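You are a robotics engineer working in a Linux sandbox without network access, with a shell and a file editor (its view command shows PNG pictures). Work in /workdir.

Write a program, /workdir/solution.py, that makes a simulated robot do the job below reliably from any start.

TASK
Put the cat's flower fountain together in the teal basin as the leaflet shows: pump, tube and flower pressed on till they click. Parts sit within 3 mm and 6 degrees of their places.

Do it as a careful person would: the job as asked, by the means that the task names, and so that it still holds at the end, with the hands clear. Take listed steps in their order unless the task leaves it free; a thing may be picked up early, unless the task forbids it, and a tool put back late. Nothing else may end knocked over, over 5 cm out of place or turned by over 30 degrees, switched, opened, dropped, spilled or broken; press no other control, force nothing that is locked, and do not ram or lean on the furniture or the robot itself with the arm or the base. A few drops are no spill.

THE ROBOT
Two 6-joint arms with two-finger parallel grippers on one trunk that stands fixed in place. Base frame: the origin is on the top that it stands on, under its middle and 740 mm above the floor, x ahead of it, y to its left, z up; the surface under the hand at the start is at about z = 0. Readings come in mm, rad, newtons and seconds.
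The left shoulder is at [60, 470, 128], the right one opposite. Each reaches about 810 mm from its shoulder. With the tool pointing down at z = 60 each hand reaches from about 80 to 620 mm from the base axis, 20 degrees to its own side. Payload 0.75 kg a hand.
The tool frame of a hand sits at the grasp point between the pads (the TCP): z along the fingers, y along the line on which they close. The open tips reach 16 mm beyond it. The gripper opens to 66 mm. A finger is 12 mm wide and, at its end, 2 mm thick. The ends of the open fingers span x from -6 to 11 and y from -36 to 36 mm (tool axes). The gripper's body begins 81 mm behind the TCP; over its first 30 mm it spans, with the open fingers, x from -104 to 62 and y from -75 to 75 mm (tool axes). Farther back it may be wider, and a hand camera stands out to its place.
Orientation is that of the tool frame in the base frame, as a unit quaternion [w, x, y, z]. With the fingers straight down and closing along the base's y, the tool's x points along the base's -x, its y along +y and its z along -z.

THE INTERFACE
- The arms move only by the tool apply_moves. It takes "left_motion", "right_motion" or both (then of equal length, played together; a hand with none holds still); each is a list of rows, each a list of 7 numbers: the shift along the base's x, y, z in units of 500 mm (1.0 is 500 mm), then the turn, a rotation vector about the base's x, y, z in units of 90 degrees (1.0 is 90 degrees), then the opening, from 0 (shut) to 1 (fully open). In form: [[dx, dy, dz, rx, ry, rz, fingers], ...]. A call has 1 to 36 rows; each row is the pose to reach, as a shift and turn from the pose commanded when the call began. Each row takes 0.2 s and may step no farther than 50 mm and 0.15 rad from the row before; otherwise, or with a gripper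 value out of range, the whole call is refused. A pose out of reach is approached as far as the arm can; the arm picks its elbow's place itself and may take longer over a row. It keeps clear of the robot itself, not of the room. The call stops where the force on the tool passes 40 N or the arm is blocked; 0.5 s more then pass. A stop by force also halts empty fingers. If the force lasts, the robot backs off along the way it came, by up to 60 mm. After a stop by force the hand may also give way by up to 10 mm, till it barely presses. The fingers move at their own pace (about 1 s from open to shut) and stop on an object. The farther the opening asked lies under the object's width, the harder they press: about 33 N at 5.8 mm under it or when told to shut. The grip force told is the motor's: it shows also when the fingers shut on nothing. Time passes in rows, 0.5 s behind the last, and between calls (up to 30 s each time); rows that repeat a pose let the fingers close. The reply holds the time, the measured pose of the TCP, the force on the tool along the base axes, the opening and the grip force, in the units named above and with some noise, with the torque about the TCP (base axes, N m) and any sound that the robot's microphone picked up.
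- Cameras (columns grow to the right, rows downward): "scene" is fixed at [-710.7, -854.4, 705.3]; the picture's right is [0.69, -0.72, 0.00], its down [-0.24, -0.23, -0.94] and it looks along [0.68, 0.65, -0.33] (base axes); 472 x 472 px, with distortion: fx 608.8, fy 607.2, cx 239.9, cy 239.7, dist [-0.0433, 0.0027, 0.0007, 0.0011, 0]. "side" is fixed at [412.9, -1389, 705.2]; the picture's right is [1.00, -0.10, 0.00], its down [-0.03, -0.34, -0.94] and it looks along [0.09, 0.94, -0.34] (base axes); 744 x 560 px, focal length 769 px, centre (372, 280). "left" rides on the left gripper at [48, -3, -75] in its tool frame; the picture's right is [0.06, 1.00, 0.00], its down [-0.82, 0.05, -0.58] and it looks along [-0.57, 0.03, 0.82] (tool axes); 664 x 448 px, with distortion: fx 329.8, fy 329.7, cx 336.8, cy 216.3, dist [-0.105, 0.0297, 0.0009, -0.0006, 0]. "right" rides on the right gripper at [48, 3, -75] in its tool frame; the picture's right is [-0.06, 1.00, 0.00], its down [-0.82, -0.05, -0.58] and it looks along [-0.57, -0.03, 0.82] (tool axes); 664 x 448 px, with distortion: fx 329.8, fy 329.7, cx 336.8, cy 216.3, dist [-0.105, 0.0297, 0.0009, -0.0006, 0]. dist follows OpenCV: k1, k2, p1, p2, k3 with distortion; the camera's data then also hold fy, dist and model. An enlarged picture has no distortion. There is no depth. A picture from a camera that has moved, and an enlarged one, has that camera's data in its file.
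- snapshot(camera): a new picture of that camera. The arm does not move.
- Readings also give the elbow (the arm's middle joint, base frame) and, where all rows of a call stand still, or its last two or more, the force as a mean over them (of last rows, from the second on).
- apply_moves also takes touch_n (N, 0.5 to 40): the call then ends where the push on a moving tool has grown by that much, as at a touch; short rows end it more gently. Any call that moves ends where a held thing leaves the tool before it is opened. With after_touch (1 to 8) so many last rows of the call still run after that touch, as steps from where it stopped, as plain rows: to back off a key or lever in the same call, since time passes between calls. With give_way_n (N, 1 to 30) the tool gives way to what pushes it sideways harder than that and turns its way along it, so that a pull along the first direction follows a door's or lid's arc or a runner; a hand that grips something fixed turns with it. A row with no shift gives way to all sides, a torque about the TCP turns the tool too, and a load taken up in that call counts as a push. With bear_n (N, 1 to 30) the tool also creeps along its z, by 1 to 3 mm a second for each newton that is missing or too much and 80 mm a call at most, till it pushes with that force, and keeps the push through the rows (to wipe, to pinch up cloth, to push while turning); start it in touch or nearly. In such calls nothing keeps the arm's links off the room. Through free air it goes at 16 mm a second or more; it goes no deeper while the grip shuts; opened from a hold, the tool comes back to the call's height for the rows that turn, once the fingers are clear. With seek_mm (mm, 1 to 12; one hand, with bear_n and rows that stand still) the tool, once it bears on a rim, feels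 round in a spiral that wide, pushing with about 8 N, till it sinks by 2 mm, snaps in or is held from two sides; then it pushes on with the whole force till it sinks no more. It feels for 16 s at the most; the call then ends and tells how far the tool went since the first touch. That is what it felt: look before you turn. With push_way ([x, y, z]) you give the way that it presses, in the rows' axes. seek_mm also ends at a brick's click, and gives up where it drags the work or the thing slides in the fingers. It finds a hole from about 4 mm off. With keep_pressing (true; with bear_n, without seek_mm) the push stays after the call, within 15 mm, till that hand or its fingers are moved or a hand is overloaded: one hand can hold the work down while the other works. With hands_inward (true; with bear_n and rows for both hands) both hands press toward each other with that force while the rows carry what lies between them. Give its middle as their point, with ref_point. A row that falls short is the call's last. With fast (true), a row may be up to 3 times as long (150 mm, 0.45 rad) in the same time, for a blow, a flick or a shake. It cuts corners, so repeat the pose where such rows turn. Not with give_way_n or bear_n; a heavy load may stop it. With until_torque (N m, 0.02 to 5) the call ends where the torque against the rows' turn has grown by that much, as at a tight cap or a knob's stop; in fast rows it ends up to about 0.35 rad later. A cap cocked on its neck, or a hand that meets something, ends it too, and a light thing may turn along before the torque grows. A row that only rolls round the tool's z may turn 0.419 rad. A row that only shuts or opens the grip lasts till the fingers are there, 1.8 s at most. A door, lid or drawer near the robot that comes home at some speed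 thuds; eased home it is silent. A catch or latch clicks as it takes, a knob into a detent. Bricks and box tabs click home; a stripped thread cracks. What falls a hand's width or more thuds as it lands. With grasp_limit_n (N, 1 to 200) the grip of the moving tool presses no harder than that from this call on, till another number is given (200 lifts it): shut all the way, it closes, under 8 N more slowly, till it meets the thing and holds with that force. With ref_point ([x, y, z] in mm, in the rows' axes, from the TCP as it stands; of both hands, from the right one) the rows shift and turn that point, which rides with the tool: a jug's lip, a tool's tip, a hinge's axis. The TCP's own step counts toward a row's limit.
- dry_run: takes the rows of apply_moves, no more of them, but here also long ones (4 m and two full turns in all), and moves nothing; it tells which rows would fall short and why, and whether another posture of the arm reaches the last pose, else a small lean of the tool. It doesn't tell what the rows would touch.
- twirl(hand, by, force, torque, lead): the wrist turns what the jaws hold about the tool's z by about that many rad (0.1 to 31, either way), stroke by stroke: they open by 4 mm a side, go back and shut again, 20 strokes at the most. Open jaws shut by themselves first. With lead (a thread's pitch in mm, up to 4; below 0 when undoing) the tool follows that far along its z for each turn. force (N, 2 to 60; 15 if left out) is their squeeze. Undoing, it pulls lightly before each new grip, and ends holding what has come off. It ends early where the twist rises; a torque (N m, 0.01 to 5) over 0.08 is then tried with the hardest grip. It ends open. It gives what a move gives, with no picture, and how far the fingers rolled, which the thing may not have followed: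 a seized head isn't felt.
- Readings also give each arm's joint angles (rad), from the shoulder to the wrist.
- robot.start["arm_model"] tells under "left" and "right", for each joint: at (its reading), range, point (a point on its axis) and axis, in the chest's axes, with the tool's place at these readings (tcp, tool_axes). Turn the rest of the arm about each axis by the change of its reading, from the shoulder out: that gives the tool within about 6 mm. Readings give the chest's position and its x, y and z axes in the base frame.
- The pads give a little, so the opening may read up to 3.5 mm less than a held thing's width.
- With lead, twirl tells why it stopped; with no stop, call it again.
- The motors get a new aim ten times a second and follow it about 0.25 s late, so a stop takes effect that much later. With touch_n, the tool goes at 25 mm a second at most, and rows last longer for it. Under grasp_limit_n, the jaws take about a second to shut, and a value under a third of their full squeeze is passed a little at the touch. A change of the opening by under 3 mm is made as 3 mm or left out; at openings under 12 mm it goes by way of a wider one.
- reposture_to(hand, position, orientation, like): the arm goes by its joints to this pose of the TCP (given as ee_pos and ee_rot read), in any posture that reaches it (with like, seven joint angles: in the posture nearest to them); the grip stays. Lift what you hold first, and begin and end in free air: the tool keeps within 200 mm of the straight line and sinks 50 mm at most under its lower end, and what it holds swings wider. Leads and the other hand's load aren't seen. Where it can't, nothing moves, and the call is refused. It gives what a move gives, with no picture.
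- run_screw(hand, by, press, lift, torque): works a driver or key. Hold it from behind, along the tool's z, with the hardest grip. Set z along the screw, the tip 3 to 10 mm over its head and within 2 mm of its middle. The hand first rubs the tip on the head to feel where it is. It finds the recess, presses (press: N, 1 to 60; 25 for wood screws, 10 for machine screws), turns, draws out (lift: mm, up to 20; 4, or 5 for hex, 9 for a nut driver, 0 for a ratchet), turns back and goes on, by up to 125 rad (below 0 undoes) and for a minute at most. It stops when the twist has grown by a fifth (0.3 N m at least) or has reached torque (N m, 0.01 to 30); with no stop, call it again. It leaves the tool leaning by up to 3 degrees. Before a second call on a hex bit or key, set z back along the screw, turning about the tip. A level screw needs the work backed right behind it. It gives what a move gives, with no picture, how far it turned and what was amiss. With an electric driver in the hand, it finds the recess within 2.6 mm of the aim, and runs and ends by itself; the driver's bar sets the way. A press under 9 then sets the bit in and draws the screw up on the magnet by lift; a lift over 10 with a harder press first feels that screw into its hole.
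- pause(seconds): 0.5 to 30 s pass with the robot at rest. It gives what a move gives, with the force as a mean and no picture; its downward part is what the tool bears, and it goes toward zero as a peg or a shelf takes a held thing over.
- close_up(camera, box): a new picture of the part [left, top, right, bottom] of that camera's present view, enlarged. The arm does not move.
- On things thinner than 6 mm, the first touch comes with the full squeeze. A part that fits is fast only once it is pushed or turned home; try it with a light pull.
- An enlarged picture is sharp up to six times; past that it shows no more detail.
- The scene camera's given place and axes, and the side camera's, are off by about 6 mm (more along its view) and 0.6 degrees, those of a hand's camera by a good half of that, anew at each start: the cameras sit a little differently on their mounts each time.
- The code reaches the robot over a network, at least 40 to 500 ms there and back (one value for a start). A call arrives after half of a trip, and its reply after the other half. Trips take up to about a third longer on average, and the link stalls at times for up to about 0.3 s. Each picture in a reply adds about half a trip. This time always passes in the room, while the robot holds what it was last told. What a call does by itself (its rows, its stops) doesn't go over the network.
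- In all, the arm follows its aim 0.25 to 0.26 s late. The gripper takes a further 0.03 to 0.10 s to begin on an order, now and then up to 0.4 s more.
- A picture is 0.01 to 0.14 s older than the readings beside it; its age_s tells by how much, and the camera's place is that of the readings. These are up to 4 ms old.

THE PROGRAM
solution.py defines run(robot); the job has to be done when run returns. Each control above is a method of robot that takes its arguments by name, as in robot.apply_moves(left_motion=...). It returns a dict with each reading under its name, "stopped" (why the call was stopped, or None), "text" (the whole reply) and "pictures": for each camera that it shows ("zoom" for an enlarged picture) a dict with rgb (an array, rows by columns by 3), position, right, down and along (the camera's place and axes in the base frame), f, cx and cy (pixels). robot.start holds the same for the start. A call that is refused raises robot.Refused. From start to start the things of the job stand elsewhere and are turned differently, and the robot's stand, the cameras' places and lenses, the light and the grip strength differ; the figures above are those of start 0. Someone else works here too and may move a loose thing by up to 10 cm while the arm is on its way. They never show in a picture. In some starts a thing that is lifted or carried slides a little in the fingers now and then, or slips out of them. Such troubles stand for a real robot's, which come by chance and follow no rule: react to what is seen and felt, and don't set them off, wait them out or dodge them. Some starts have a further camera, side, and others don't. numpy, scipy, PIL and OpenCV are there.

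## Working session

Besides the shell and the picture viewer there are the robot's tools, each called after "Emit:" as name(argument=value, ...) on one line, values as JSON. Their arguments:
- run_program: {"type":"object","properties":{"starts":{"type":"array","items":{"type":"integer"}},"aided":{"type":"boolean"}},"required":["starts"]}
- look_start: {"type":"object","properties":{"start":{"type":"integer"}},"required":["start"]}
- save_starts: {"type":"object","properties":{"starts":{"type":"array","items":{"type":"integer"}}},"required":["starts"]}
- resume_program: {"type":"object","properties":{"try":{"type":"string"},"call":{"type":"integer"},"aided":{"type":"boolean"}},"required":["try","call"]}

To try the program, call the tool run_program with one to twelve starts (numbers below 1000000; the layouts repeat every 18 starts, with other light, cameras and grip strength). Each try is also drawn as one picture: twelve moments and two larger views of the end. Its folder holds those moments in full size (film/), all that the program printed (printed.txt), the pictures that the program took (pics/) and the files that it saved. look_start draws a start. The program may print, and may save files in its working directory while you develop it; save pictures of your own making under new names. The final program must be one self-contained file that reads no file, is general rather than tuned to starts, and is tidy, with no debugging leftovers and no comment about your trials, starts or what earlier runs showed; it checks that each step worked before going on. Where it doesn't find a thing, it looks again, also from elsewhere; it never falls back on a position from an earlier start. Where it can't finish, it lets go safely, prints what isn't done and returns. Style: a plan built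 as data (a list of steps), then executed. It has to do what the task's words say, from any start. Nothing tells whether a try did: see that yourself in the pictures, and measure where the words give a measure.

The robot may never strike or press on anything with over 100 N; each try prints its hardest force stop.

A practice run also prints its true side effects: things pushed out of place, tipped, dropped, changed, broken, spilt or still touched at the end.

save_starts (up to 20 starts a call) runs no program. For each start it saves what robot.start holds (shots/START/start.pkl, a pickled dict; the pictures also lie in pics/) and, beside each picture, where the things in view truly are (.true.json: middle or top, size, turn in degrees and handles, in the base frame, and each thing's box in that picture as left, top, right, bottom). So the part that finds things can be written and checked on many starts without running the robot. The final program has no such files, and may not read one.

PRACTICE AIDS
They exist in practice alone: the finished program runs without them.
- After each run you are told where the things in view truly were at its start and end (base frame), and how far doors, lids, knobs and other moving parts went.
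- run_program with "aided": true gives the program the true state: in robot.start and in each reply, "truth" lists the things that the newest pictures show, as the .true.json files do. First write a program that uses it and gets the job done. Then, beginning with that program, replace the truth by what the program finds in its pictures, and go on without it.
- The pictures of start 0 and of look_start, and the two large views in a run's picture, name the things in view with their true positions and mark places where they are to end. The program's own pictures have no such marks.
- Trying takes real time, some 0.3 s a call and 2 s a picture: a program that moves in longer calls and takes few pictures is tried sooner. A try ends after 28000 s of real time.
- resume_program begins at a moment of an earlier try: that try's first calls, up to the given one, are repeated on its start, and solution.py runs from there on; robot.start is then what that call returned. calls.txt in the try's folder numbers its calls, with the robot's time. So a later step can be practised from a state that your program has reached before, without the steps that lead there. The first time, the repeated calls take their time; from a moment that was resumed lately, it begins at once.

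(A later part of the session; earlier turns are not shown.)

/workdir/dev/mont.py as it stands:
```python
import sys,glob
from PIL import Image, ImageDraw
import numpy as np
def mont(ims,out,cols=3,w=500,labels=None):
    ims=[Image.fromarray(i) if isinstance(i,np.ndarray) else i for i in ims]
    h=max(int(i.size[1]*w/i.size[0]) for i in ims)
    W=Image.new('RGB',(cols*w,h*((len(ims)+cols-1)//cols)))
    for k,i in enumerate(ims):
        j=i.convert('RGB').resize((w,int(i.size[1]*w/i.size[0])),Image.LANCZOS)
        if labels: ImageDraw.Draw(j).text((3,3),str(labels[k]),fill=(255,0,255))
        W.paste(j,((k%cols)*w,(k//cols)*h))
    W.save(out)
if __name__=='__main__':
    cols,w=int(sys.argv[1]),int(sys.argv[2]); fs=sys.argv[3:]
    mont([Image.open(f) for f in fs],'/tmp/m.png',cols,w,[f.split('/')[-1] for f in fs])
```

Emit:
run_program(starts=[127,128,129,130,131,132,133,134,135,136,137,138])

```text
start 127: the program ran to its end; ended at 509 s after 284 calls; force stops 0; side effects: none; picture: runs/021_start127/film.png
truly, at the start (base frame, mm): fountain basin middle [217.0, 13.0, 39.0], turned -88.0 degrees; foam collar middle [220.0, 158.0, 19.0], turned -88.0 degrees; filter dish middle [310.0, 288.0, 18.0], turned -88.0 degrees; charcoal pod middle [147.0, -111.0, 15.0], turned -88.0 degrees; charcoal pod middle [225.0, -129.0, 15.0], turned -88.0 degrees; drinking disc middle [325.0, -256.0, 21.0], turned -88.0 degrees; fountain pump middle [140.0, 133.0, 30.0], turned -88.0 degrees; riser tube middle [149.0, 206.0, 42.0], turned -88.0 degrees; flower spout middle [160.0, -201.0, 24.0], turned -88.0 degrees; flower fountain board middle [259.0, 14.0, 12.0], turned -88.0 degrees; flower fountain leaflet middle [558.0, 402.0,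 133.0], turned -89.0 degrees; resin cartridge middle [372.0, -155.0, -142.0], turned -90.0 degrees; filter base middle [316.0, 120.0, -141.0], turned -90.0 degrees; water purifier board middle [260.0, 120.0, -168.0], turned -90.0 degrees; filter housing middle [368.0, 392.0, -110.0], turned -90.0 degrees; green t-shirt middle [311.0, -452.0, 32.0], its own corners (two of the hem, then the upper outer ends) [[315.0, -531.0, 1.0], [307.0, -459.0, 1.0], [409.0, -403.0, 1.0], [234.0, -507.0, 1.0]], the middle of its top edge [333.0, -368.0, 5.0], 20% lying open
truly, at the end (base frame, mm): fountain basin middle [215.0, 18.0, 39.0], turned -89.0 degrees; foam collar middle [215.0, 18.0, 34.0], turned -89.0 degrees; filter dish middle [214.0, 18.0, 64.0], turned -89.0 degrees; charcoal pod middle [214.0, -26.0, 64.0], turned -91.0 degrees; charcoal pod middle [214.0, 62.0, 64.0], turned -91.0 degrees; drinking disc middle [215.0, 18.0, 86.0], turned -90.0 degrees; riser tube middle [215.0, 18.0, 80.0], turned -88.0 degrees; flower spout middle [215.0, 18.0, 119.0], turned -91.0 degrees; green t-shirt middle [311.0, -452.0, 32.0], its own corners (two of the hem, then the upper outer ends) [[315.0, -531.0, 1.0], [307.0, -459.0, 1.0], [409.0, -403.0, 1.0], [234.0, -507.0, 1.0]], the middle of its top edge [333.0, -368.0, 5.0], 20% lying open; flower fountain leaflet middle [558.0, 402.0, 133.0], turned -89.0 degrees; filter housing middle [368.0, 392.0, -110.0], turned -90.0 degrees; flower fountain board middle [259.0, 14.0, 12.0], turned -88.0 degrees; resin cartridge middle [372.0, -155.0, -142.0], turned -90.0 degrees
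truly, parts that move: brown carton left bottom flap turns from 90 (shut) to 0 (open) degrees: 0 at the start, 0 to 0 on the way, 0 at the end; brown carton back bottom flap turns from 90 (shut) to 0 (open) degrees: 0 at the start, 0 to 0 on the way, 0 at the end
The fountain is put together.

start 128: the program ran to its end; ended at 416 s after 271 calls; force stops 0; side effects: none; picture: runs/021_start128/film.png
truly, at the start (base frame, mm): fountain basin middle [236.0, 54.0, 39.0], turned -95.0 degrees; foam collar middle [257.0, 198.0, 19.0], turned -95.0 degrees; filter dish middle [361.0, 316.0, 18.0], turned -95.0 degrees; charcoal pod middle [152.0, -60.0, 15.0], turned -95.0 degrees; charcoal pod middle [227.0, -88.0, 15.0], turned -95.0 degrees; drinking disc middle [311.0, -226.0, 21.0], turned -95.0 degrees; fountain pump middle [174.0, 182.0, 30.0], turned -95.0 degrees; riser tube middle [192.0, 254.0, 42.0], turned -95.0 degrees; flower spout middle [154.0, -151.0, 24.0], turned -95.0 degrees; flower fountain board middle [278.0, 50.0, 12.0], turned -95.0 degrees; flower fountain leaflet middle [589.0, 416.0, 133.0], turned -93.0 degrees; green t-shirt middle [311.0, -452.0, 32.0], its own corners (two of the hem, then the upper outer ends) [[315.0, -531.0, 1.0], [307.0, -459.0, 1.0], [409.0, -403.0, 1.0], [234.0, -507.0, 1.0]], the middle of its top edge [333.0, -368.0, 5.0], 20% lying open
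truly, at the end (base frame, mm): fountain basin middle [236.0, 54.0, 39.0], turned -95.0 degrees; foam collar middle [236.0, 54.0, 34.0], turned -82.0 degrees; filter dish middle [236.0, 53.0, 64.0], turned -98.0 degrees; charcoal pod middle [241.0, 96.0, 64.0], turned -101.0 degrees; charcoal pod middle [230.0, 10.0, 64.0], turned -97.0 degrees; drinking disc middle [236.0, 54.0, 86.0], turned -95.0 degrees; fountain pump middle [236.0, 54.0, 38.0], turned -99.0 degrees; riser tube middle [236.0, 54.0, 80.0], turned -92.0 degrees; flower spout middle [236.0, 54.0, 119.0], turned -96.0 degrees; green t-shirt middle [311.0, -452.0, 32.0], its own corners (two of the hem, then the upper outer ends) [[315.0, -531.0, 1.0], [307.0, -459.0, 1.0], [409.0, -403.0, 1.0], [234.0, -507.0, 1.0]], the middle of its top edge [333.0, -368.0, 5.0], 20% lying open; flower fountain leaflet middle [589.0, 416.0, 133.0], turned -93.0 degrees; flower fountain board middle [278.0, 50.0, 12.0], turned -95.0 degrees
The fountain is put together.

start 129: the program ran to its end; ended at 450 s after 309 calls; force stops 0; side effects: none; picture: runs/021_start129/film.png
truly, at the start (base frame, mm): fountain basin middle [274.0, -33.0, 39.0], turned -89.0 degrees; foam collar middle [279.0, 112.0, 19.0], turned -89.0 degrees; filter dish middle [370.0, 241.0, 18.0], turned -89.0 degrees; charcoal pod middle [202.0, -156.0, 15.0], turned -89.0 degrees; charcoal pod middle [280.0, -175.0, 15.0], turned -89.0 degrees; drinking disc middle [379.0, -303.0, 21.0], turned -89.0 degrees; fountain pump middle [198.0, 88.0, 30.0], turned -89.0 degrees; riser tube middle [208.0, 161.0, 42.0], turned -89.0 degrees; flower spout middle [215.0, -246.0, 24.0], turned -89.0 degrees;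 flower fountain board middle [316.0, -32.0, 12.0], turned -89.0 degrees; green t-shirt middle [361.0, -502.0, 32.0], its own corners (two of the hem, then the upper outer ends) [[365.0, -581.0, 1.0], [357.0, -509.0, 1.0], [459.0, -453.0, 1.0], [284.0, -557.0, 1.0]], the middle of its top edge [383.0, -418.0, 5.0], 20% lying open; flower fountain leaflet middle [662.0, 367.0, 133.0], turned -91.0 degrees
truly, at the end (base frame, mm): fountain basin middle [274.0, -33.0, 39.0], turned -89.0 degrees; foam collar middle [274.0, -33.0, 34.0], turned -90.0 degrees; filter dish middle [274.0, -33.0, 64.0], turned -82.0 degrees; charcoal pod middle [279.0, -75.0, 64.0], turned -94.0 degrees; charcoal pod middle [268.0, 11.0, 64.0], turned -90.0 degrees; drinking disc middle [274.0, -33.0, 86.0], turned -91.0 degrees; fountain pump middle [274.0, -33.0, 38.0], turned -89.0 degrees; riser tube middle [274.0, -33.0, 80.0], turned -86.0 degrees; flower spout middle [274.0, -33.0, 119.0], turned -91.0 degrees; green t-shirt middle [361.0, -502.0, 32.0], its own corners (two of the hem, then the upper outer ends) [[365.0, -581.0, 1.0], [357.0, -509.0, 1.0], [459.0, -453.0, 1.0], [284.0, -557.0, 1.0]], the middle of its top edge [383.0, -418.0, 5.0], 20% lying open; flower fountain leaflet middle [662.0, 367.0, 133.0], turned -91.0 degrees; flower fountain board middle [316.0, -32.0, 12.0], turned -89.0 degrees
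At the dish: stopped in row 7 (left hand): the held thing left the tool; the commanded pose is now the measured one
The fountain is put together.

start 130: the program ran to its end; ended at 582 s after 311 calls; force stops 0; side effects: none; picture: runs/021_start130/film.png
truly, at the start (base frame, mm): fountain basin middle [269.0, 17.0, 39.0], turned -96.0 degrees; foam collar middle [292.0, 161.0, 19.0], turned -96.0 degrees; filter dish middle [398.0, 277.0, 18.0], turned -96.0 degrees; charcoal pod middle [182.0, -96.0, 15.0], turned -96.0 degrees; charcoal pod middle [258.0, -124.0, 15.0], turned -96.0 degrees; drinking disc middle [339.0, -264.0, 21.0], turned -96.0 degrees; fountain pump middle [209.0, 147.0, 30.0], turned -96.0 degrees; riser tube middle [228.0, 218.0, 42.0], turned -96.0 degrees; flower spout middle [183.0, -187.0, 24.0], turned -96.0 degrees; flower fountain board middle [311.0, 13.0, 12.0], turned -96.0 degrees; filter housing middle [418.0, 342.0, -110.0], turned -90.0 degrees; resin cartridge middle [422.0, -205.0, -142.0], turned -90.0 degrees; filter base middle [366.0, 70.0, -141.0], turned -90.0 degrees; water purifier board middle [310.0, 70.0, -168.0], turned -90.0 degrees; flower fountain leaflet middle [651.0, 365.0, 133.0], turned -87.0 degrees
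truly, at the end (base frame, mm): fountain basin middle [269.0, 17.0, 39.0], turned -96.0 degrees; foam collar middle [269.0, 17.0, 34.0], turned -79.0 degrees; filter dish middle [269.0, 17.0, 64.0], turned -98.0 degrees; charcoal pod middle [264.0, -25.0, 64.0], turned -97.0 degrees; charcoal pod middle [275.0, 59.0, 64.0], turned -98.0 degrees; drinking disc middle [268.0, 18.0, 86.0], turned -97.0 degrees; riser tube middle [269.0, 17.0, 80.0], turned -96.0 degrees; flower spout middle [269.0, 17.0, 119.0], turned -99.0 degrees; green t-shirt middle [361.0, -502.0, 32.0], its own corners (two of the hem, then the upper outer ends) [[365.0, -581.0, 1.0], [357.0, -509.0, 1.0], [459.0, -453.0, 1.0], [284.0, -557.0, 1.0]], the middle of its top edge [383.0, -418.0, 5.0], 20% lying open; filter housing middle [418.0, 342.0, -110.0], turned -90.0 degrees; flower fountain leaflet middle [651.0, 365.0, 133.0], turned -87.0 degrees; resin cartridge middle [422.0, -205.0, -142.0], turned -90.0 degrees; flower fountain board middle [311.0, 13.0, 12.0], turned -96.0 degrees
truly, parts that move: brown carton back bottom flap turns from 90 (shut) to 0 (open) degrees: 0 at the start, 0 to 0 on the way, 0 at the end; brown carton left bottom flap turns from 90 (shut) to 0 (open) degrees: 0 at the start, 0 to 0 on the way, 0 at the end; brown carton front bottom flap turns from 90 (shut) to 0 (open) degrees: 0 at the start, 0 to 0 on the way, 0 at the end
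At the pump: the pump is no longer where it was
The fountain is put together.

start 131: the program ran to its end; ended at 524 s after 352 calls; force stops 0; side effects: none; picture: runs/021_start131/film.png
truly, at the start (base frame, mm): fountain basin middle [271.0, 17.0, 39.0], turned -97.0 degrees; foam collar middle [294.0, 160.0, 19.0], turned -97.0 degrees; filter dish middle [401.0, 276.0, 18.0], turned -97.0 degrees; charcoal pod middle [183.0, -96.0, 15.0], turned -97.0 degrees; charcoal pod middle [259.0, -125.0, 15.0], turned -97.0 degrees; drinking disc middle [339.0, -265.0, 21.0], turned -97.0 degrees; fountain pump middle [211.0, 147.0, 30.0], turned -97.0 degrees; riser tube middle [230.0, 218.0, 42.0], turned -97.0 degrees; flower spout middle [184.0, -186.0, 24.0], turned -97.0 degrees; flower fountain board middle [312.0, 12.0, 12.0], turned -97.0 degrees; flower fountain leaflet middle [635.0, 360.0, 133.0], turned -86.0 degrees
truly, at the end (base frame, mm): fountain basin middle [271.0, 17.0, 39.0], turned -97.0 degrees; foam collar middle [270.0, 17.0, 34.0], turned -77.0 degrees; filter dish middle [270.0, 16.0, 64.0], turned -102.0 degrees; charcoal pod middle [279.0, 59.0, 64.0], turned -102.0 degrees; charcoal pod middle [261.0, -26.0, 64.0], turned -103.0 degrees; drinking disc middle [271.0, 17.0, 86.0], turned -97.0 degrees; fountain pump middle [271.0, 17.0, 38.0], turned -97.0 degrees; riser tube middle [271.0, 17.0, 80.0], turned -96.0 degrees; flower spout middle [271.0, 17.0, 119.0], turned -97.0 degrees; green t-shirt middle [361.0, -502.0, 32.0], its own corners (two of the hem, then the upper outer ends) [[365.0, -581.0, 1.0], [357.0, -509.0, 1.0], [459.0, -453.0, 1.0], [284.0, -557.0, 1.0]], the middle of its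 top edge [383.0, -418.0, 5.0], 20% lying open; flower fountain leaflet middle [635.0, 360.0, 133.0], turned -86.0 degrees; flower fountain board middle [312.0, 12.0, 12.0], turned -97.0 degrees
At the collar: the part is not seen where it should be
The fountain is put together.

start 132: the program ran to its end; ended at 420 s after 285 calls; force stops 0; side effects: none; picture: runs/021_start132/film.png
truly, at the start (base frame, mm): fountain basin middle [226.0, 13.0, 39.0], turned -91.0 degrees; foam collar middle [235.0, 158.0, 19.0], turned -91.0 degrees; filter dish middle [329.0, 284.0, 18.0], turned -91.0 degrees; charcoal pod middle [151.0, -108.0, 15.0], turned -91.0 degrees; charcoal pod middle [229.0, -129.0, 15.0], turned -91.0 degrees; drinking disc middle [323.0, -260.0, 21.0], turned -91.0 degrees; fountain pump middle [153.0, 136.0, 30.0], turned -91.0 degrees; riser tube middle [165.0, 209.0, 42.0], turned -91.0 degrees; flower spout middle [161.0, -198.0, 24.0], turned -91.0 degrees; flower fountain board middle [268.0, 13.0, 12.0], turned -91.0 degrees; flower fountain leaflet middle [578.0, 410.0, 133.0], turned -88.0 degrees; green t-shirt middle [311.0, -452.0, 32.0], its own corners (two of the hem, then the upper outer ends) [[315.0, -531.0, 1.0], [307.0, -459.0, 1.0], [409.0, -403.0, 1.0], [234.0, -507.0, 1.0]], the middle of its top edge [333.0, -368.0, 5.0], 20% lying open
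truly, at the end (base frame, mm): fountain basin middle [226.0, 13.0, 39.0], turned -91.0 degrees; foam collar middle [226.0, 14.0, 34.0], turned -92.0 degrees; filter dish middle [225.0, 14.0, 64.0], turned -94.0 degrees; charcoal pod middle [222.0, -30.0, 64.0], turned -92.0 degrees; charcoal pod middle [228.0, 57.0, 64.0], turned -90.0 degrees; drinking disc middle [225.0, 14.0, 86.0], turned -92.0 degrees; fountain pump middle [226.0, 13.0, 38.0], turned -92.0 degrees; riser tube middle [226.0, 13.0, 80.0], turned -87.0 degrees; flower spout middle [226.0, 13.0, 119.0], turned -91.0 degrees; green t-shirt middle [311.0, -452.0, 32.0], its own corners (two of the hem, then the upper outer ends) [[315.0, -531.0, 1.0], [307.0, -459.0, 1.0], [409.0, -403.0, 1.0], [234.0, -507.0, 1.0]], the middle of its top edge [333.0, -368.0, 5.0], 20% lying open; flower fountain leaflet middle [578.0, 410.0, 133.0], turned -88.0 degrees; flower fountain board middle [268.0, 13.0, 12.0], turned -91.0 degrees
The fountain is put together.

start 133: the program ran to its end; ended at 531 s after 321 calls; force stops 0; side effects: none; picture: runs/021_start133/film.png
truly, at the start (base frame, mm): fountain basin middle [267.0, 14.0, 39.0], turned -99.0 degrees; foam collar middle [298.0, 156.0, 19.0], turned -99.0 degrees; filter dish middle [411.0, 266.0, 18.0], turned -99.0 degrees; charcoal pod middle [174.0, -94.0, 15.0], turned -99.0 degrees; charcoal pod middle [248.0, -127.0, 15.0], turned -99.0 degrees; drinking disc middle [321.0, -271.0, 21.0], turned -99.0 degrees; fountain pump middle [214.0, 147.0, 30.0], turned -99.0 degrees; riser tube middle [237.0, 217.0, 42.0], turned -99.0 degrees; flower spout middle [170.0, -185.0, 24.0], turned -99.0 degrees; flower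 fountain board middle [309.0, 7.0, 12.0], turned -99.0 degrees; water purifier board middle [310.0, 70.0, -168.0], turned -90.0 degrees; flower fountain leaflet middle [648.0, 366.0, 133.0], turned -91.0 degrees
truly, at the end (base frame, mm): fountain basin middle [267.0, 14.0, 39.0], turned -99.0 degrees; foam collar middle [267.0, 13.0, 34.0], turned -81.0 degrees; filter dish middle [267.0, 13.0, 64.0], turned -102.0 degrees; charcoal pod middle [258.0, -29.0, 64.0], turned -101.0 degrees; charcoal pod middle [276.0, 55.0, 64.0], turned -103.0 degrees; drinking disc middle [266.0, 13.0, 86.0], turned -98.0 degrees; fountain pump middle [267.0, 14.0, 38.0], turned -100.0 degrees; riser tube middle [267.0, 14.0, 80.0], turned -108.0 degrees; flower spout middle [267.0, 14.0, 119.0], turned -96.0 degrees; green t-shirt middle [361.0, -502.0, 32.0], its own corners (two of the hem, then the upper outer ends) [[365.0, -581.0, 1.0], [357.0, -509.0, 1.0], [459.0, -453.0, 1.0], [284.0, -557.0, 1.0]], the middle of its top edge [383.0, -418.0, 5.0], 20% lying open; flower fountain leaflet middle [648.0, 366.0, 133.0], turned -91.0 degrees; flower fountain board middle [309.0, 7.0, 12.0], turned -99.0 degrees
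The fountain is put together.

start 134: the program ran to its end; ended at 671 s after 452 calls; force stops 0; side effects: none; picture: runs/021_start134/film.png
truly, at the start (base frame, mm): fountain basin middle [265.0, -25.0, 39.0], turned -90.0 degrees; foam collar middle [272.0, 120.0, 19.0], turned -90.0 degrees; filter dish middle [366.0, 247.0, 18.0], turned -90.0 degrees; charcoal pod middle [190.0, -147.0, 15.0], turned -90.0 degrees; charcoal pod middle [268.0, -167.0, 15.0], turned -90.0 degrees; drinking disc middle [364.0, -297.0, 21.0], turned -90.0 degrees; fountain pump middle [191.0, 97.0, 30.0], turned -90.0 degrees; riser tube middle [202.0, 170.0, 42.0], turned -90.0 degrees; flower spout middle [201.0, -237.0, 24.0], turned -90.0 degrees; flower fountain board middle [307.0, -25.0, 12.0], turned -90.0 degrees; green t-shirt middle [361.0, -502.0, 32.0], its own corners (two of the hem, then the upper outer ends) [[365.0, -581.0, 1.0], [357.0, -509.0, 1.0], [459.0, -453.0, 1.0], [284.0, -557.0, 1.0]], the middle of its top edge [383.0, -418.0, 5.0], 20% lying open; flower fountain leaflet middle [666.0, 364.0, 133.0], turned -91.0 degrees
truly, at the end (base frame, mm): fountain basin middle [265.0, -25.0, 39.0], turned -90.0 degrees; foam collar middle [265.0, -25.0, 34.0], turned -91.0 degrees; filter dish middle [265.0, -25.0, 64.0], turned -92.0 degrees; charcoal pod middle [266.0, 19.0, 64.0], turned -91.0 degrees; charcoal pod middle [263.0, -69.0, 64.0], turned -92.0 degrees; drinking disc middle [264.0, -25.0, 86.0], turned -93.0 degrees; fountain pump middle [265.0, -25.0, 38.0], turned -96.0 degrees; riser tube middle [265.0, -25.0, 80.0], turned -82.0 degrees; flower spout middle [102.0, -344.0, 20.0], turned -126.0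 degrees; green t-shirt middle [361.0, -502.0, 32.0], its own corners (two of the hem, then the upper outer ends) [[365.0, -581.0, 1.0], [357.0, -509.0, 1.0], [459.0, -453.0, 1.0], [284.0, -557.0, 1.0]], the middle of its top edge [383.0, -418.0, 5.0], 20% lying open; flower fountain leaflet middle [666.0, 364.0, 133.0], turned -91.0 degrees; flower fountain board middle [307.0, -25.0, 12.0], turned -90.0 degrees
At the disc: stopped in row 10 (right hand): the held thing left the tool; the commanded pose is now the measured one
At the flower: stopped in row 9 (right hand): the held thing left the tool; the commanded pose is now the measured one
At the flower: the flower was not found
At the flower: the flower was not found
Not done: flower

start 135: the program ran to its end; ended at 468 s after 302 calls; force stops 0; side effects: none; picture: runs/021_start135/film.png
truly, at the start (base frame, mm): fountain basin middle [270.0, 15.0, 39.0], turned -89.0 degrees; foam collar middle [273.0, 160.0, 19.0], turned -89.0 degrees; filter dish middle [363.0, 289.0, 18.0], turned -89.0 degrees; charcoal pod middle [199.0, -109.0, 15.0], turned -89.0 degrees; charcoal pod middle [277.0, -127.0, 15.0], turned -89.0 degrees; drinking disc middle [376.0, -255.0, 21.0], turned -89.0 degrees; fountain pump middle [193.0, 135.0, 30.0], turned -89.0 degrees; riser tube middle [202.0, 208.0, 42.0], turned -89.0 degrees; flower spout middle [212.0, -199.0, 24.0], turned -89.0 degrees; flower fountain board middle [312.0, 16.0, 12.0], turned -89.0 degrees; flower fountain leaflet middle [663.0, 366.0, 133.0], turned -88.0 degrees
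truly, at the end (base frame, mm): fountain basin middle [269.0, 15.0, 39.0], turned -89.0 degrees; foam collar middle [269.0, 15.0, 34.0], turned -90.0 degrees; filter dish middle [270.0, 14.0, 64.0], turned -90.0 degrees; charcoal pod middle [269.0, 56.0, 64.0], turned -89.0 degrees; charcoal pod middle [269.0, -28.0, 64.0], turned -90.0 degrees; drinking disc middle [269.0, 14.0, 86.0], turned -88.0 degrees; fountain pump middle [269.0, 15.0, 38.0], turned -89.0 degrees; riser tube middle [269.0, 15.0, 80.0], turned -84.0 degrees; flower spout middle [269.0, 15.0, 119.0], turned -89.0 degrees; green t-shirt middle [361.0, -502.0, 32.0], its own corners (two of the hem, then the upper outer ends) [[365.0, -581.0, 1.0], [357.0, -509.0, 1.0], [459.0, -453.0, 1.0], [284.0, -557.0, 1.0]], the middle of its top edge [383.0, -418.0, 5.0], 20% lying open; flower fountain leaflet middle [663.0, 366.0, 133.0], turned -88.0 degrees; flower fountain board middle [312.0, 16.0, 12.0], turned -89.0 degrees
The fountain is put together.

start 136: the program ran to its end; ended at 473 s after 314 calls; force stops 0; side effects: none; picture: runs/021_start136/film.png
truly, at the start (base frame, mm): fountain basin middle [251.0, 9.0, 39.0], turned -84.0 degrees; foam collar middle [244.0, 154.0, 19.0], turned -84.0 degrees; filter dish middle [325.0, 289.0, 18.0], turned -84.0 degrees; charcoal pod middle [190.0, -120.0, 15.0], turned -84.0 degrees; charcoal pod middle [269.0, -132.0, 15.0], turned -84.0 degrees; drinking disc middle [377.0, -252.0, 21.0], turned -84.0 degrees; fountain pump middle [166.0, 123.0, 30.0], turned -84.0 degrees; riser tube middle [170.0, 197.0, 42.0], turned -84.0 degrees; flower spout middle [209.0, -208.0, 24.0], turned -84.0 degrees; flower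 fountain board middle [293.0, 13.0, 12.0], turned -84.0 degrees; flower fountain leaflet middle [630.0, 361.0, 133.0], turned -85.0 degrees; green t-shirt middle [361.0, -502.0, 32.0], its own corners (two of the hem, then the upper outer ends) [[365.0, -581.0, 1.0], [357.0, -509.0, 1.0], [459.0, -453.0, 1.0], [284.0, -557.0, 1.0]], the middle of its top edge [383.0, -418.0, 5.0], 20% lying open
truly, at the end (base frame, mm): fountain basin middle [251.0, 9.0, 39.0], turned -84.0 degrees; foam collar middle [252.0, 9.0, 34.0], turned -83.0 degrees; filter dish middle [251.0, 8.0, 64.0], turned -85.0 degrees; charcoal pod middle [254.0, -35.0, 64.0], turned -84.0 degrees; charcoal pod middle [247.0, 51.0, 64.0], turned -83.0 degrees; drinking disc middle [251.0, 9.0, 86.0], turned -83.0 degrees; fountain pump middle [251.0, 9.0, 38.0], turned -99.0 degrees; riser tube middle [251.0, 9.0, 80.0], turned -81.0 degrees; flower spout middle [251.0, 9.0, 119.0], turned -84.0 degrees; green t-shirt middle [361.0, -502.0, 32.0], its own corners (two of the hem, then the upper outer ends) [[365.0, -581.0, 1.0], [357.0, -509.0, 1.0], [459.0, -453.0, 1.0], [284.0, -557.0, 1.0]], the middle of its top edge [383.0, -418.0, 5.0], 20% lying open; flower fountain leaflet middle [630.0, 361.0, 133.0], turned -85.0 degrees; flower fountain board middle [293.0, 13.0, 12.0], turned -84.0 degrees
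The fountain is put together.

start 137: the program ran to its end; ended at 798 s after 447 calls; force stops 0; side effects: none; picture: runs/021_start137/film.png
truly, at the start (base frame, mm): fountain basin middle [265.0, 22.0, 39.0], turned -86.0 degrees; foam collar middle [263.0, 167.0, 19.0], turned -86.0 degrees; filter dish middle [347.0, 299.0, 18.0], turned -86.0 degrees; charcoal pod middle [199.0, -105.0, 15.0], turned -86.0 degrees; charcoal pod middle [278.0, -120.0, 15.0], turned -86.0 degrees; drinking disc middle [382.0, -244.0, 21.0], turned -86.0 degrees; fountain pump middle [183.0, 139.0, 30.0], turned -86.0 degrees; riser tube middle [190.0, 212.0, 42.0], turned -86.0 degrees; flower spout middle [215.0, -194.0, 24.0], turned -86.0 degrees; flower fountain board middle [307.0, 24.0, 12.0], turned -86.0 degrees; filter base middle [366.0, 70.0, -141.0], turned -90.0 degrees; resin cartridge middle [422.0, -205.0, -142.0], turned -90.0 degrees; water purifier board middle [310.0, 70.0, -168.0], turned -90.0 degrees; flower fountain leaflet middle [662.0, 357.0, 133.0], turned -89.0 degrees
truly, at the end (base frame, mm): fountain basin middle [274.0, 19.0, 39.0], turned -87.0 degrees; foam collar middle [273.0, 20.0, 34.0], turned -82.0 degrees; filter dish middle [275.0, 20.0, 64.0], turned -90.0 degrees; charcoal pod middle [276.0, -24.0, 64.0], turned -112.0 degrees; charcoal pod middle [276.0, 62.0, 64.0], turned -100.0 degrees; drinking disc middle [273.0, 19.0, 86.0], turned -88.0 degrees; fountain pump middle [274.0, 19.0, 38.0], turned -85.0 degrees; riser tube middle [274.0, 19.0, 80.0], turned -87.0 degrees; flower spout middle [274.0, 19.0, 119.0], turned -83.0 degrees; green t-shirt middle [361.0, -502.0, 32.0], its own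 corners (two of the hem, then the upper outer ends) [[365.0, -581.0, 1.0], [357.0, -509.0, 1.0], [459.0, -453.0, 1.0], [284.0, -557.0, 1.0]], the middle of its top edge [383.0, -418.0, 5.0], 20% lying open; flower fountain leaflet middle [662.0, 357.0, 133.0], turned -89.0 degrees; resin cartridge middle [422.0, -205.0, -142.0], turned -90.0 degrees; flower fountain board middle [307.0, 24.0, 12.0], turned -86.0 degrees
truly, parts that move: brown carton back bottom flap turns from 90 (shut) to 0 (open) degrees: 0 at the start, 0 to 0 on the way, 0 at the end; brown carton front bottom flap turns from 90 (shut) to 0 (open) degrees: 0 at the start, 0 to 0 on the way, 0 at the end; brown carton left bottom flap turns from 90 (shut) to 0 (open) degrees: 0 at the start, 0 to 0 on the way, 0 at the end
At the disc: stopped in row 5 (right hand): the held thing left the tool; the commanded pose is now the measured one
At the disc: the basin is no longer where it was
The fountain is put together.

start 138: the program ran to its end; ended at 489 s after 290 calls; force stops 0; side effects: none; picture: runs/021_start138/film.png
truly, at the start (base frame, mm): fountain basin middle [271.0, -13.0, 39.0], turned -88.0 degrees; foam collar middle [273.0, 132.0, 19.0], turned -88.0 degrees; filter dish middle [361.0, 263.0, 18.0], turned -88.0 degrees; charcoal pod middle [201.0, -137.0, 15.0], turned -88.0 degrees; charcoal pod middle [280.0, -155.0, 15.0], turned -88.0 degrees; drinking disc middle [381.0, -281.0, 21.0], turned -88.0 degrees; fountain pump middle [193.0, 107.0, 30.0], turned -88.0 degrees; riser tube middle [201.0, 180.0, 42.0], turned -88.0 degrees; flower spout middle [216.0, -227.0, 24.0], turned -88.0 degrees; flower fountain board middle [313.0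, -11.0, 12.0], turned -88.0 degrees; filter housing middle [418.0, 342.0, -110.0], turned -90.0 degrees; filter base middle [366.0, 70.0, -141.0], turned -90.0 degrees; water purifier board middle [310.0, 70.0, -168.0], turned -90.0 degrees; flower fountain leaflet middle [659.0, 361.0, 133.0], turned -90.0 degrees; resin cartridge middle [422.0, -205.0, -142.0], turned -90.0 degrees; green t-shirt middle [361.0, -502.0, 32.0], its own corners (two of the hem, then the upper outer ends) [[365.0, -581.0, 1.0], [357.0, -509.0, 1.0], [459.0, -453.0, 1.0], [284.0, -557.0, 1.0]], the middle of its top edge [383.0, -418.0, 5.0], 20% lying open
truly, at the end (base frame, mm): fountain basin middle [271.0, -13.0, 39.0], turned -88.0 degrees; foam collar middle [271.0, -12.0, 34.0], turned -99.0 degrees; filter dish middle [271.0, -12.0, 64.0], turned -86.0 degrees; charcoal pod middle [274.0, -54.0, 64.0], turned -88.0 degrees; charcoal pod middle [268.0, 30.0, 64.0], turned -88.0 degrees; drinking disc middle [271.0, -12.0, 86.0], turned -89.0 degrees; fountain pump middle [271.0, -13.0, 38.0], turned -103.0 degrees; riser tube middle [271.0, -13.0, 80.0], turned -87.0 degrees; flower spout middle [271.0, -13.0, 119.0], turned -82.0 degrees; green t-shirt middle [361.0, -502.0, 32.0], its own corners (two of the hem, then the upper outer ends) [[365.0, -581.0, 1.0], [357.0, -509.0, 1.0], [459.0, -453.0, 1.0], [284.0, -557.0, 1.0]], the middle of its top edge [383.0, -418.0, 5.0], 20% lying open; filter housing middle [418.0, 342.0, -110.0], turned -90.0 degrees; flower fountain leaflet middle [659.0, 361.0, 133.0], turned -90.0 degrees; resin cartridge middle [422.0, -205.0, -142.0], turned -90.0 degrees; flower fountain board middle [313.0, -11.0, 12.0], turned -88.0 degrees
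truly, parts that move: brown carton back top flap turns from 90 (shut) to 0 (open) degrees: 0 at the start, 0 to 0 on the way, 0 at the end; brown carton right top flap turns from 90 (shut) to 0 (open) degrees: -0 at the start, -0 to -0 on the way, -0 at the end; brown carton front top flap turns from 90 (shut) to 0 (open) degrees: 0 at the start, 0 to 0 on the way, 0 at the end; brown carton left top flap turns from 90 (shut) to 0 (open) degrees: 0 at the start, 0 to 0 on the way, 0 at the end; brown carton back bottom flap turns from 90 (shut) to 0 (open) degrees: 0 at the start, 0 to 0 on the way, 0 at the end; brown carton left bottom flap turns from 90 (shut) to 0 (open) degrees: 0 at the start, 0 to 0 on the way, 0 at the end
At the collar: the collar is no longer where it was
At the collar: the collar is no longer where it was
The fountain is put together.
```

```bash
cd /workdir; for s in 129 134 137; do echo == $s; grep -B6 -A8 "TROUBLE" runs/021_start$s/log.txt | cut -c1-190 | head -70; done
```

```text
== 129
135 above [-0.9  0.4 25.2]
137   [63] see dish score 0.75 seen 1677 moved [-0.2 -0.1  0.0] turned [-0.0  0.1  0.0] 
137 down [0.2 0.1 0.3]
138 gripped 27.0 27.5
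141   [64] stack score 0.67 seen 3062 moved [ 1.2 -4.5  0.3] turned [0.2 0.5 0.0] 
142 STOPPED stopped in row 7 (left hand): the held thing left the tool; the commanded pose is now the measured one
142 TROUBLE dish stopped in row 7 (left hand): the held thing left the tool; the commanded pose is now the measured one 
150   [65] stack score 0.55 seen 3375 moved [0.7 1.2 0.6] turned [ 0.1 -0.5  0.0] 
155   [66] stack score 0.70 seen 3211 moved [-3.1  1.7  0.8] turned [-0.3 -0.5 -0.0] 
160   [67] stack score 0.61 seen 2342 moved [-1.3 -1.2  0.5] turned [-0.2  0.5 -0.0] 
161   [68] spot dish score 0.80 seen 1113 moved [ 1.1  0.3 -2.6] turned [0.8 0.4 1.4] trust 0.48 at [364.0 246.0   9.0]
164   [69] stack score 0.65 seen 1641 moved [ 0.6 -0.2  0.6] turned [0.1 0.4 0.0] 
165   [70] spot disc score 0.45 seen 2050 moved [ 0.5 -0.0 -1.4] turned [-0.1  0.1 -1.1] trust 0.45 at [367.0 246.0  24.0]
165   [71] spot dish score 0.81 seen 2294 moved [ 0.2 -0.1 -0.4] turned [-0.2 -0.1 -2.7] trust 0.81 at [367.0 246.0   8.0]
165 pick dish yaw -66 of -66 open 54 room 126
== 134
231 above [-0.6 -1.5 25.2]
233   [104] see disc score 0.76 seen 880 moved [ 0.0 -0.0  0.0] turned [ 0.0 -0.1 -0.1] 
233 down [-0.2 -1.4  0.3]
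234 gripped 29.0 27.1
237   [105] stack score 0.66 seen 3028 moved [-5.6 -3.4 -1.3] turned [-0.1 -0.3 -2.4] 
238 STOPPED stopped in row 10 (right hand): the held thing left the tool; the commanded pose is now the measured one
238 TROUBLE disc stopped in row 10 (right hand): the held thing left the tool; the commanded pose is now the measured one 
245   [106] stack score 0.67 seen 3150 moved [ 3.4 -0.7 -0.8] turned [ 0.3 -0.2 -1.1] 
246   [107] spot disc score 0.41 seen 1684 moved [ 0.0  0.5 -0.0] turned [-0.5 -0.0  0.5] trust 0.41 at [266.0 -25.0  70.0]
247   [108] spot disc score 0.42 seen 1683 moved [ 0.2  0.6 -0.1] turned [-0.5  0.2  2.0] trust 0.42 at [267.0 -25.0  70.0]
252   [109] stack score 0.73 seen 3102 moved [1.3 2.3 0.8] turned [0.1 0.6 0.4] 
253   [110] spot disc score 0.43 seen 1689 moved [ 0.2 -0.2 -0.4] turned [-0.2  0.1 -0.5] trust 0.43 at [261.0 -27.0  70.0]
258   [111] stack score 0.70 seen 2715 moved [0.1 0.7 0.4] turned [0.0 0.3 0.3] 
261   [112] stack score 0.70 seen 1899 moved [ 1.0 -0.1 -1.1] turned [ 0.3  0.1 -0.3] 
262   [113] spot disc score 0.79 seen 1217 moved [-1.1  0.3  2.5] turned [-0.2  0.9  0.5] trust 0.79 at [ 360.0 -300.0    8.0]
--
314   [132] see flower score 0.75 seen 591 moved [-0.4  0.1  0.4] turned [ 0.5 -0.2 -0.0] 
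314 above [ 0.4 -0.7 24.9]
316   [133] see flower score 0.72 seen 444 moved [0.1 0.1 0.4] turned [ 0.1 -0.4  0.0] 
316 down [1.4 0.2 0.5]
317 gripped 20.6 27.5
318 STOPPED stopped in row 9 (right hand): the held thing left the tool; the commanded pose is now the measured one
318 TROUBLE flower stopped in row 9 (right hand): the held thing left the tool; the commanded pose is now the measured one 
323   [134] stack score 0.64 seen 2410 moved [ 1.5  0.1 -0.5] turned [0.3 0.2 0.4] 
328   [135] stack score 0.68 seen 2519 moved [ 1.6  0.1 -0.7] turned [-0.5  0.7 -0.6] 
333   [136] stack score 0.59 seen 2406 moved [ 1.2 -0.4  0.0] turned [-0.2  0.0 -0.1] 
336   [137] stack score 0.60 seen 2080 moved [ 2.0  0.3 -2.3] turned [ 0.3 -0.7  1.3] 
339   [138] stack score 0.63 seen 2184 moved [ 1.6 -0.3 -1.8] turned [-0.1  0.1 -0.5] 
344   [139] stack score 0.63 seen 2192 moved [-1.8  4.9 -0.3] turned [-0.6  0.1  0.1] 
347   [140] stack score 0.71 seen 1276 moved [-1.9 -3.9 -4.0] turned [0.1 0.5 0.2] 
350   [141] stack score 0.73 seen 2068 moved [-0.5 -2.6 -1.4] turned [ 0.2 -1.0  0.3] 
--
367   [146] stack score 0.76 seen 313 moved [ 2.3  1.8 -1.7] turned [ 0.4 -1.4  0.0] 
372   [147] stack score 0.85 seen 67 moved [-4.1 -2.3 -4.4] turned [ 1.4  3.0 -0.0] 
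375   [148] stack score 0.68 seen 3143 moved [ 4.0 -1.3  3.3] turned [-0.3  0.1 -0.1] 
378   [149] stack score 0.74 seen 548 moved [-11.5  11.9  -0.2] turned [ 1.7 -0.1  0.2] 
381   [150] stack score 0.69 seen 3354 moved [  1.1 -10.1 -14.3] turned [-0.5  1.4  0.1] 
384   [151] stack score 0.00 seen 0 moved [0.0 0.0 0.0] turned [0.0 0.0 0.0] 
384 TROUBLE flower the flower was not found 
389   [152] stack score 0.63 seen 2295 moved [-4.7  0.3  3.5] turned [-0.0  0.7 -0.1] 
394   [153] stack score 0.69 seen 2433 moved [5.3 4.4 4.8] turned [ 0.1  0.1 -0.8] 
399   [154] stack score 0.59 seen 2397 moved [ 1.1 -0.6 -0.8] turned [-0.3  0.3 -0.2] 
402   [155] stack score 0.64 seen 2071 moved [ 2.6  0.4 -1.9] turned [ 0.2 -1.2  1.0] 
405   [156] stack score 0.64 seen 2127 moved [ 1.1 -0.2 -1.1] turned [ 0.0  0.3 -0.3] 
410   [157] stack score 0.63 seen 2186 moved [-3.0  5.5  0.3] turned [-0.5  0.2 -0.0] 
413   [158] stack score 0.70 seen 1271 moved [-1.6 -3.6 -3.9] turned [-0.0  0.4  0.2] 
416   [159] stack score 0.73 seen 2028 moved [-1.0 -2.2 -1.0] turned [ 0.3 -0.5  0.4] 
--
433   [164] stack score 0.73 seen 326 moved [ 5.1  6.3 -6.9] turned [ 0.1 -1.1 -0.0] 
438   [165] stack score 0.61 seen 74 moved [ 4.0 10.1  7.0] turned [-0.2 -5.1  0.0] 
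441   [166] stack score 0.67 seen 3144 moved [ 4.1 -2.6  2.9] turned [-0.5 -0.3 -0.1] 
444   [167] stack score 0.76 seen 435 moved [-11.5   8.7  -3.9] turned [2.6 0.3 0.0] 
447   [168] stack score 0.67 seen 3369 moved [ -3.1  -6.5 -12.8] turned [-1.3  1.8  0.5] 
450   [169] stack score 0.00 seen 0 moved [0.0 0.0 0.0] turned [0.0 0.0 0.0] 
450 TROUBLE flower the flower was not found 
== 137
279 above [-0.9  0.4 25.2]
281   [129] see disc score 0.86 seen 921 moved [-0.2  0.5 -0.2] turned [0.0 0.0 0.1] 
281 down [-1.2  1.1 -0.5]
282 gripped 29.3 33.2
285   [130] stack score 0.71 seen 3029 moved [ 9.5  3.7 -0.9] turned [-1.4  1.6  2.4] 
286 STOPPED stopped in row 5 (right hand): the held thing left the tool; the commanded pose is now the measured one
286 TROUBLE disc stopped in row 5 (right hand): the held thing left the tool; the commanded pose is now the measured one 
295   [131] stack score 0.75 seen 3063 moved [-2.2 -0.3  0.0] turned [-0.1  0.2 -0.0] 
296   [132] spot disc score 0.41 seen 1602 moved [-1.5 -2.5  0.6] turned [ 1.1 -1.0  1.1] trust 0.41 at [264.0  21.0  72.0]
301   [133] stack score 0.71 seen 2978 moved [-7.0 -4.5  0.2] turned [ 0.7 -0.7  1.5] 
302   [134] spot disc score 0.44 seen 1611 moved [-0.3 -0.3 -0.1] turned [ 0.3 -0.4 -0.3] trust 0.44 at [263.0  26.0  74.0]
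307   [135] stack score 0.77 seen 2469 moved [ 1.6 -2.1 -0.8] turned [ 0.7 -0.9 -0.6] 
308   [136] spot disc score 0.88 seen 1061 moved [-0.3  0.2  1.2] turned [-0.6  0.5 -0.1] trust 0.67 at [ 376.0 -248.0   10.0]
308 pick disc yaw 68 of 68 open 56 room 98
311   [137] see disc score 0.85 seen 966 moved [-2.8  2.2 -1.8] turned [-0.7  0.8  1.0] 
--
337 lower 32 [-0.2  0.3 31.1] tilt [ 0.1  0.1 -0.0] F [ 1.7 -0.8  0.4] w 29.3
338 STOPPED stopped in row 8 (right hand): the force on the tool changed by as much as was asked; the commanded pose now lies on the row's line, as far along as the tool got
338 lower -2 [-0.7  0.3 21.7] tilt [ 0.1 -0.5  0.1] F [-1.7 -0.3 -3.5] w 29.3
338 STUCK 21.72275984033338
341   [148] part score 0.69 seen 1788 moved [0.3 0.6 2.3] turned [ 1.6 -0.7 -0.7] near 0.43 wide 0.69
341   [149] stack score 0.16 seen 2974 moved [-0.4 -1.6  1.2] turned [ 0.6  0.7 -2.3] 
341 TROUBLE disc the basin is no longer where it was 
356   [150] stack score 0.76 seen 3132 moved [12.1 -1.1 -0.8] turned [ 0.3  0.1 -7.2] 
357   [151] spot disc score 0.47 seen 1646 moved [ 0.2  0.2 -0.0] turned [-0.0  0.1 -1.3] trust 0.47 at [276.0  21.0  72.0]
362   [152] stack score 0.74 seen 3129 moved [ 3.8 -5.7 -0.4] turned [ 1.0 -0.6 -4.7] 
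363   [153] spot disc score 0.43 seen 1639 moved [ 0.8  0.4 -0.6] turned [-0.8  0.7 -0.3] trust 0.43 at [274.0  25.0  74.0]
368   [154] stack score 0.80 seen 2222 moved [-0.8 -3.0 -1.5] turned [0.2 0.2 0.1] 
369   [155] spot disc score 0.88 seen 1106 moved [-0.2 -0.1  0.5] turned [-0.5  0.3 -0.1] trust 0.69 at [ 381.0 -247.0   10.0]
369 pick disc yaw 66 of 66 open 56 room 101
372   [156] see disc score 0.84 seen 958 moved [-5.0  0.6 -1.9] turned [-0.7 -0.2  1.0] 
```

View /workdir/runs/021_start134/film.png

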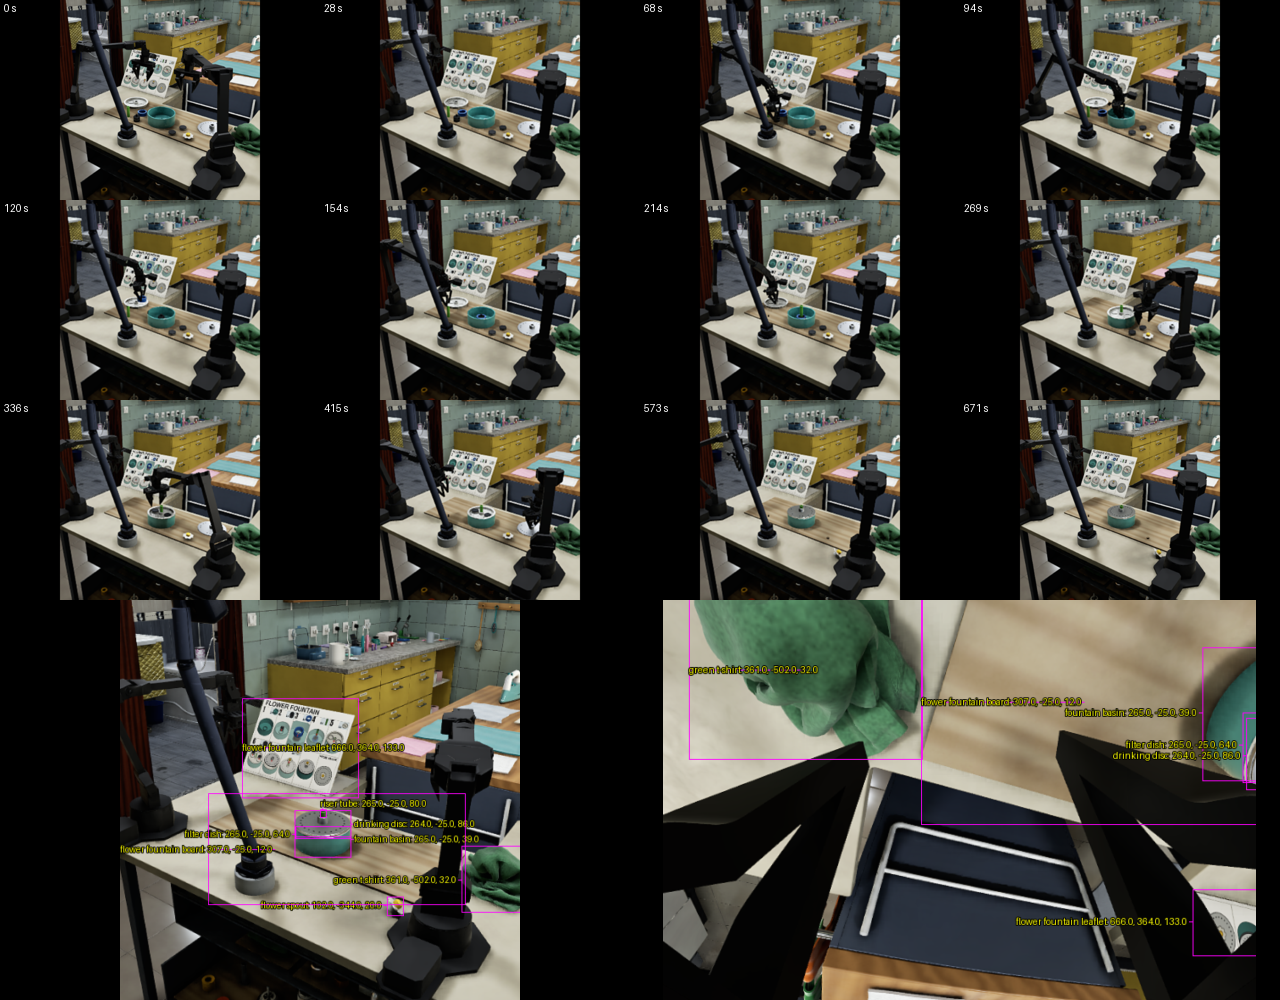

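```bash
cd /workdir; sed -n '/^329\|^33[0-9]/,/^345/p' runs/021_start137/log.txt | cut -c1-200 | head -30; sed -n '336,356p' runs/021_start137/calls.txt | cut -c1-200; python3 dev/mont.py 2 700 runs/021_start137/d146_*.jpg runs/021_start137/d147_*.jpg runs/021_start137/d148_*.jpg runs/021_start137/d149_*.jpg
```

```text
331   [144] part score 0.72 seen 1748 moved [-0.3 -0.0 -0.4] turned [-0.2  0.0 -0.1] near 0.72 wide 0.72
331   [145] stack score 0.70 seen 2604 moved [0.0 0.0 0.0] turned [ 0.0 -0.0  0.1] 
336   [146] part score 0.75 seen 1700 moved [ 0.1  0.4 -1.7] turned [-0.1  0.2  0.1] near 0.34 wide 0.75
336   [147] stack score 0.67 seen 2235 moved [ 0.2  0.4 -0.2] turned [-0.0 -0.0 -0.1] 
336 over [0.1 0.3 3.2] tilt 0.2 
337 lower 32 [-0.2  0.3 31.1] tilt [ 0.1  0.1 -0.0] F [ 1.7 -0.8  0.4] w 29.3
338 STOPPED stopped in row 8 (right hand): the force on the tool changed by as much as was asked; the commanded pose now lies on the row's line, as far along as the tool got
338 lower -2 [-0.7  0.3 21.7] tilt [ 0.1 -0.5  0.1] F [-1.7 -0.3 -3.5] w 29.3
338 STUCK 21.72275984033338
341   [148] part score 0.69 seen 1788 moved [0.3 0.6 2.3] turned [ 1.6 -0.7 -0.7] near 0.43 wide 0.69
341   [149] stack score 0.16 seen 2974 moved [-0.4 -1.6  1.2] turned [ 0.6  0.7 -2.3] 
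341 TROUBLE disc the basin is no longer where it was 
356   [150] stack score 0.76 seen 3132 moved [12.1 -1.1 -0.8] turned [ 0.3  0.1 -7.2] 
357   [151] spot disc score 0.47 seen 1646 moved [ 0.2  0.2 -0.0] turned [-0.0  0.1 -1.3] trust 0.47 at [276.0  21.0  72.0]
362   [152] stack score 0.74 seen 3129 moved [ 3.8 -5.7 -0.4] turned [ 1.0 -0.6 -4.7] 
363   [153] spot disc score 0.43 seen 1639 moved [ 0.8  0.4 -0.6] turned [-0.8  0.7 -0.3] trust 0.43 at [274.0  25.0  74.0]
368   [154] stack score 0.80 seen 2222 moved [-0.8 -3.0 -1.5] turned [0.2 0.2 0.1] 
369   [155] spot disc score 0.88 seen 1106 moved [-0.2 -0.1  0.5] turned [-0.5  0.3 -0.1] trust 0.69 at [ 381.0 -247.0   10.0]
369 pick disc yaw 66 of 66 open 56 room 101
372   [156] see disc score 0.84 seen 958 moved [-5.0  0.6 -1.9] turned [-0.7 -0.2  1.0] 
374   [157] see disc score 0.87 seen 836 moved [0.4 0.6 0.2] turned [0.3 0.0 0.2] 
374 above [-0.9 -1.0 25.5]
376   [158] see disc score 0.85 seen 899 moved [-0.3  0.4 -0.1] turned [0.0 0.1 0.1] 
376 down [ 0.1 -0.8 -0.3]
377 gripped 29.3 32.9
380   [159] stack score 0.70 seen 3031 moved [7.6 3.7 0.9] turned [-0.9  0.8  0.3] 
385   [160] part score 0.73 seen 1760 moved [ 1.1 -3.3 -0.4] turned [ 0.5 -0.3  1.1] near 0.49 wide 0.73
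385   [161] stack score 0.67 seen 2527 moved [0.4 0.4 0.4] turned [ 0.1 -0.1 -0.5] 
388   [162] part score 0.71 seen 1747 moved [-0.3  0.2 -0.8] turned [-0.1  0.1  0.1] near 0.71 wide 0.71
388   [163] stack score 0.68 seen 2528 moved [ 0.1  0.1 -0.1] turned [0.0 0.0 0.1] 
336 593.6 s close_up
337 596.8 s apply_moves
338 599.1 s apply_moves
339 601.8 s apply_moves
340 602.1 s snapshot
341 602.6 s close_up
342 605.6 s apply_moves
343 608.5 s apply_moves
344 610.0 s apply_moves
345 612.2 s apply_moves
346 614.2 s apply_moves
347 616.6 s apply_moves
348 619.7 s apply_moves
349 621.9 s apply_moves
350 624.1 s apply_moves
351 626.4 s apply_moves
352 628.9 s apply_moves
353 629.9 s apply_moves
354 632.3 s apply_moves
355 633.4 s apply_moves
356 633.7 s snapshot
```

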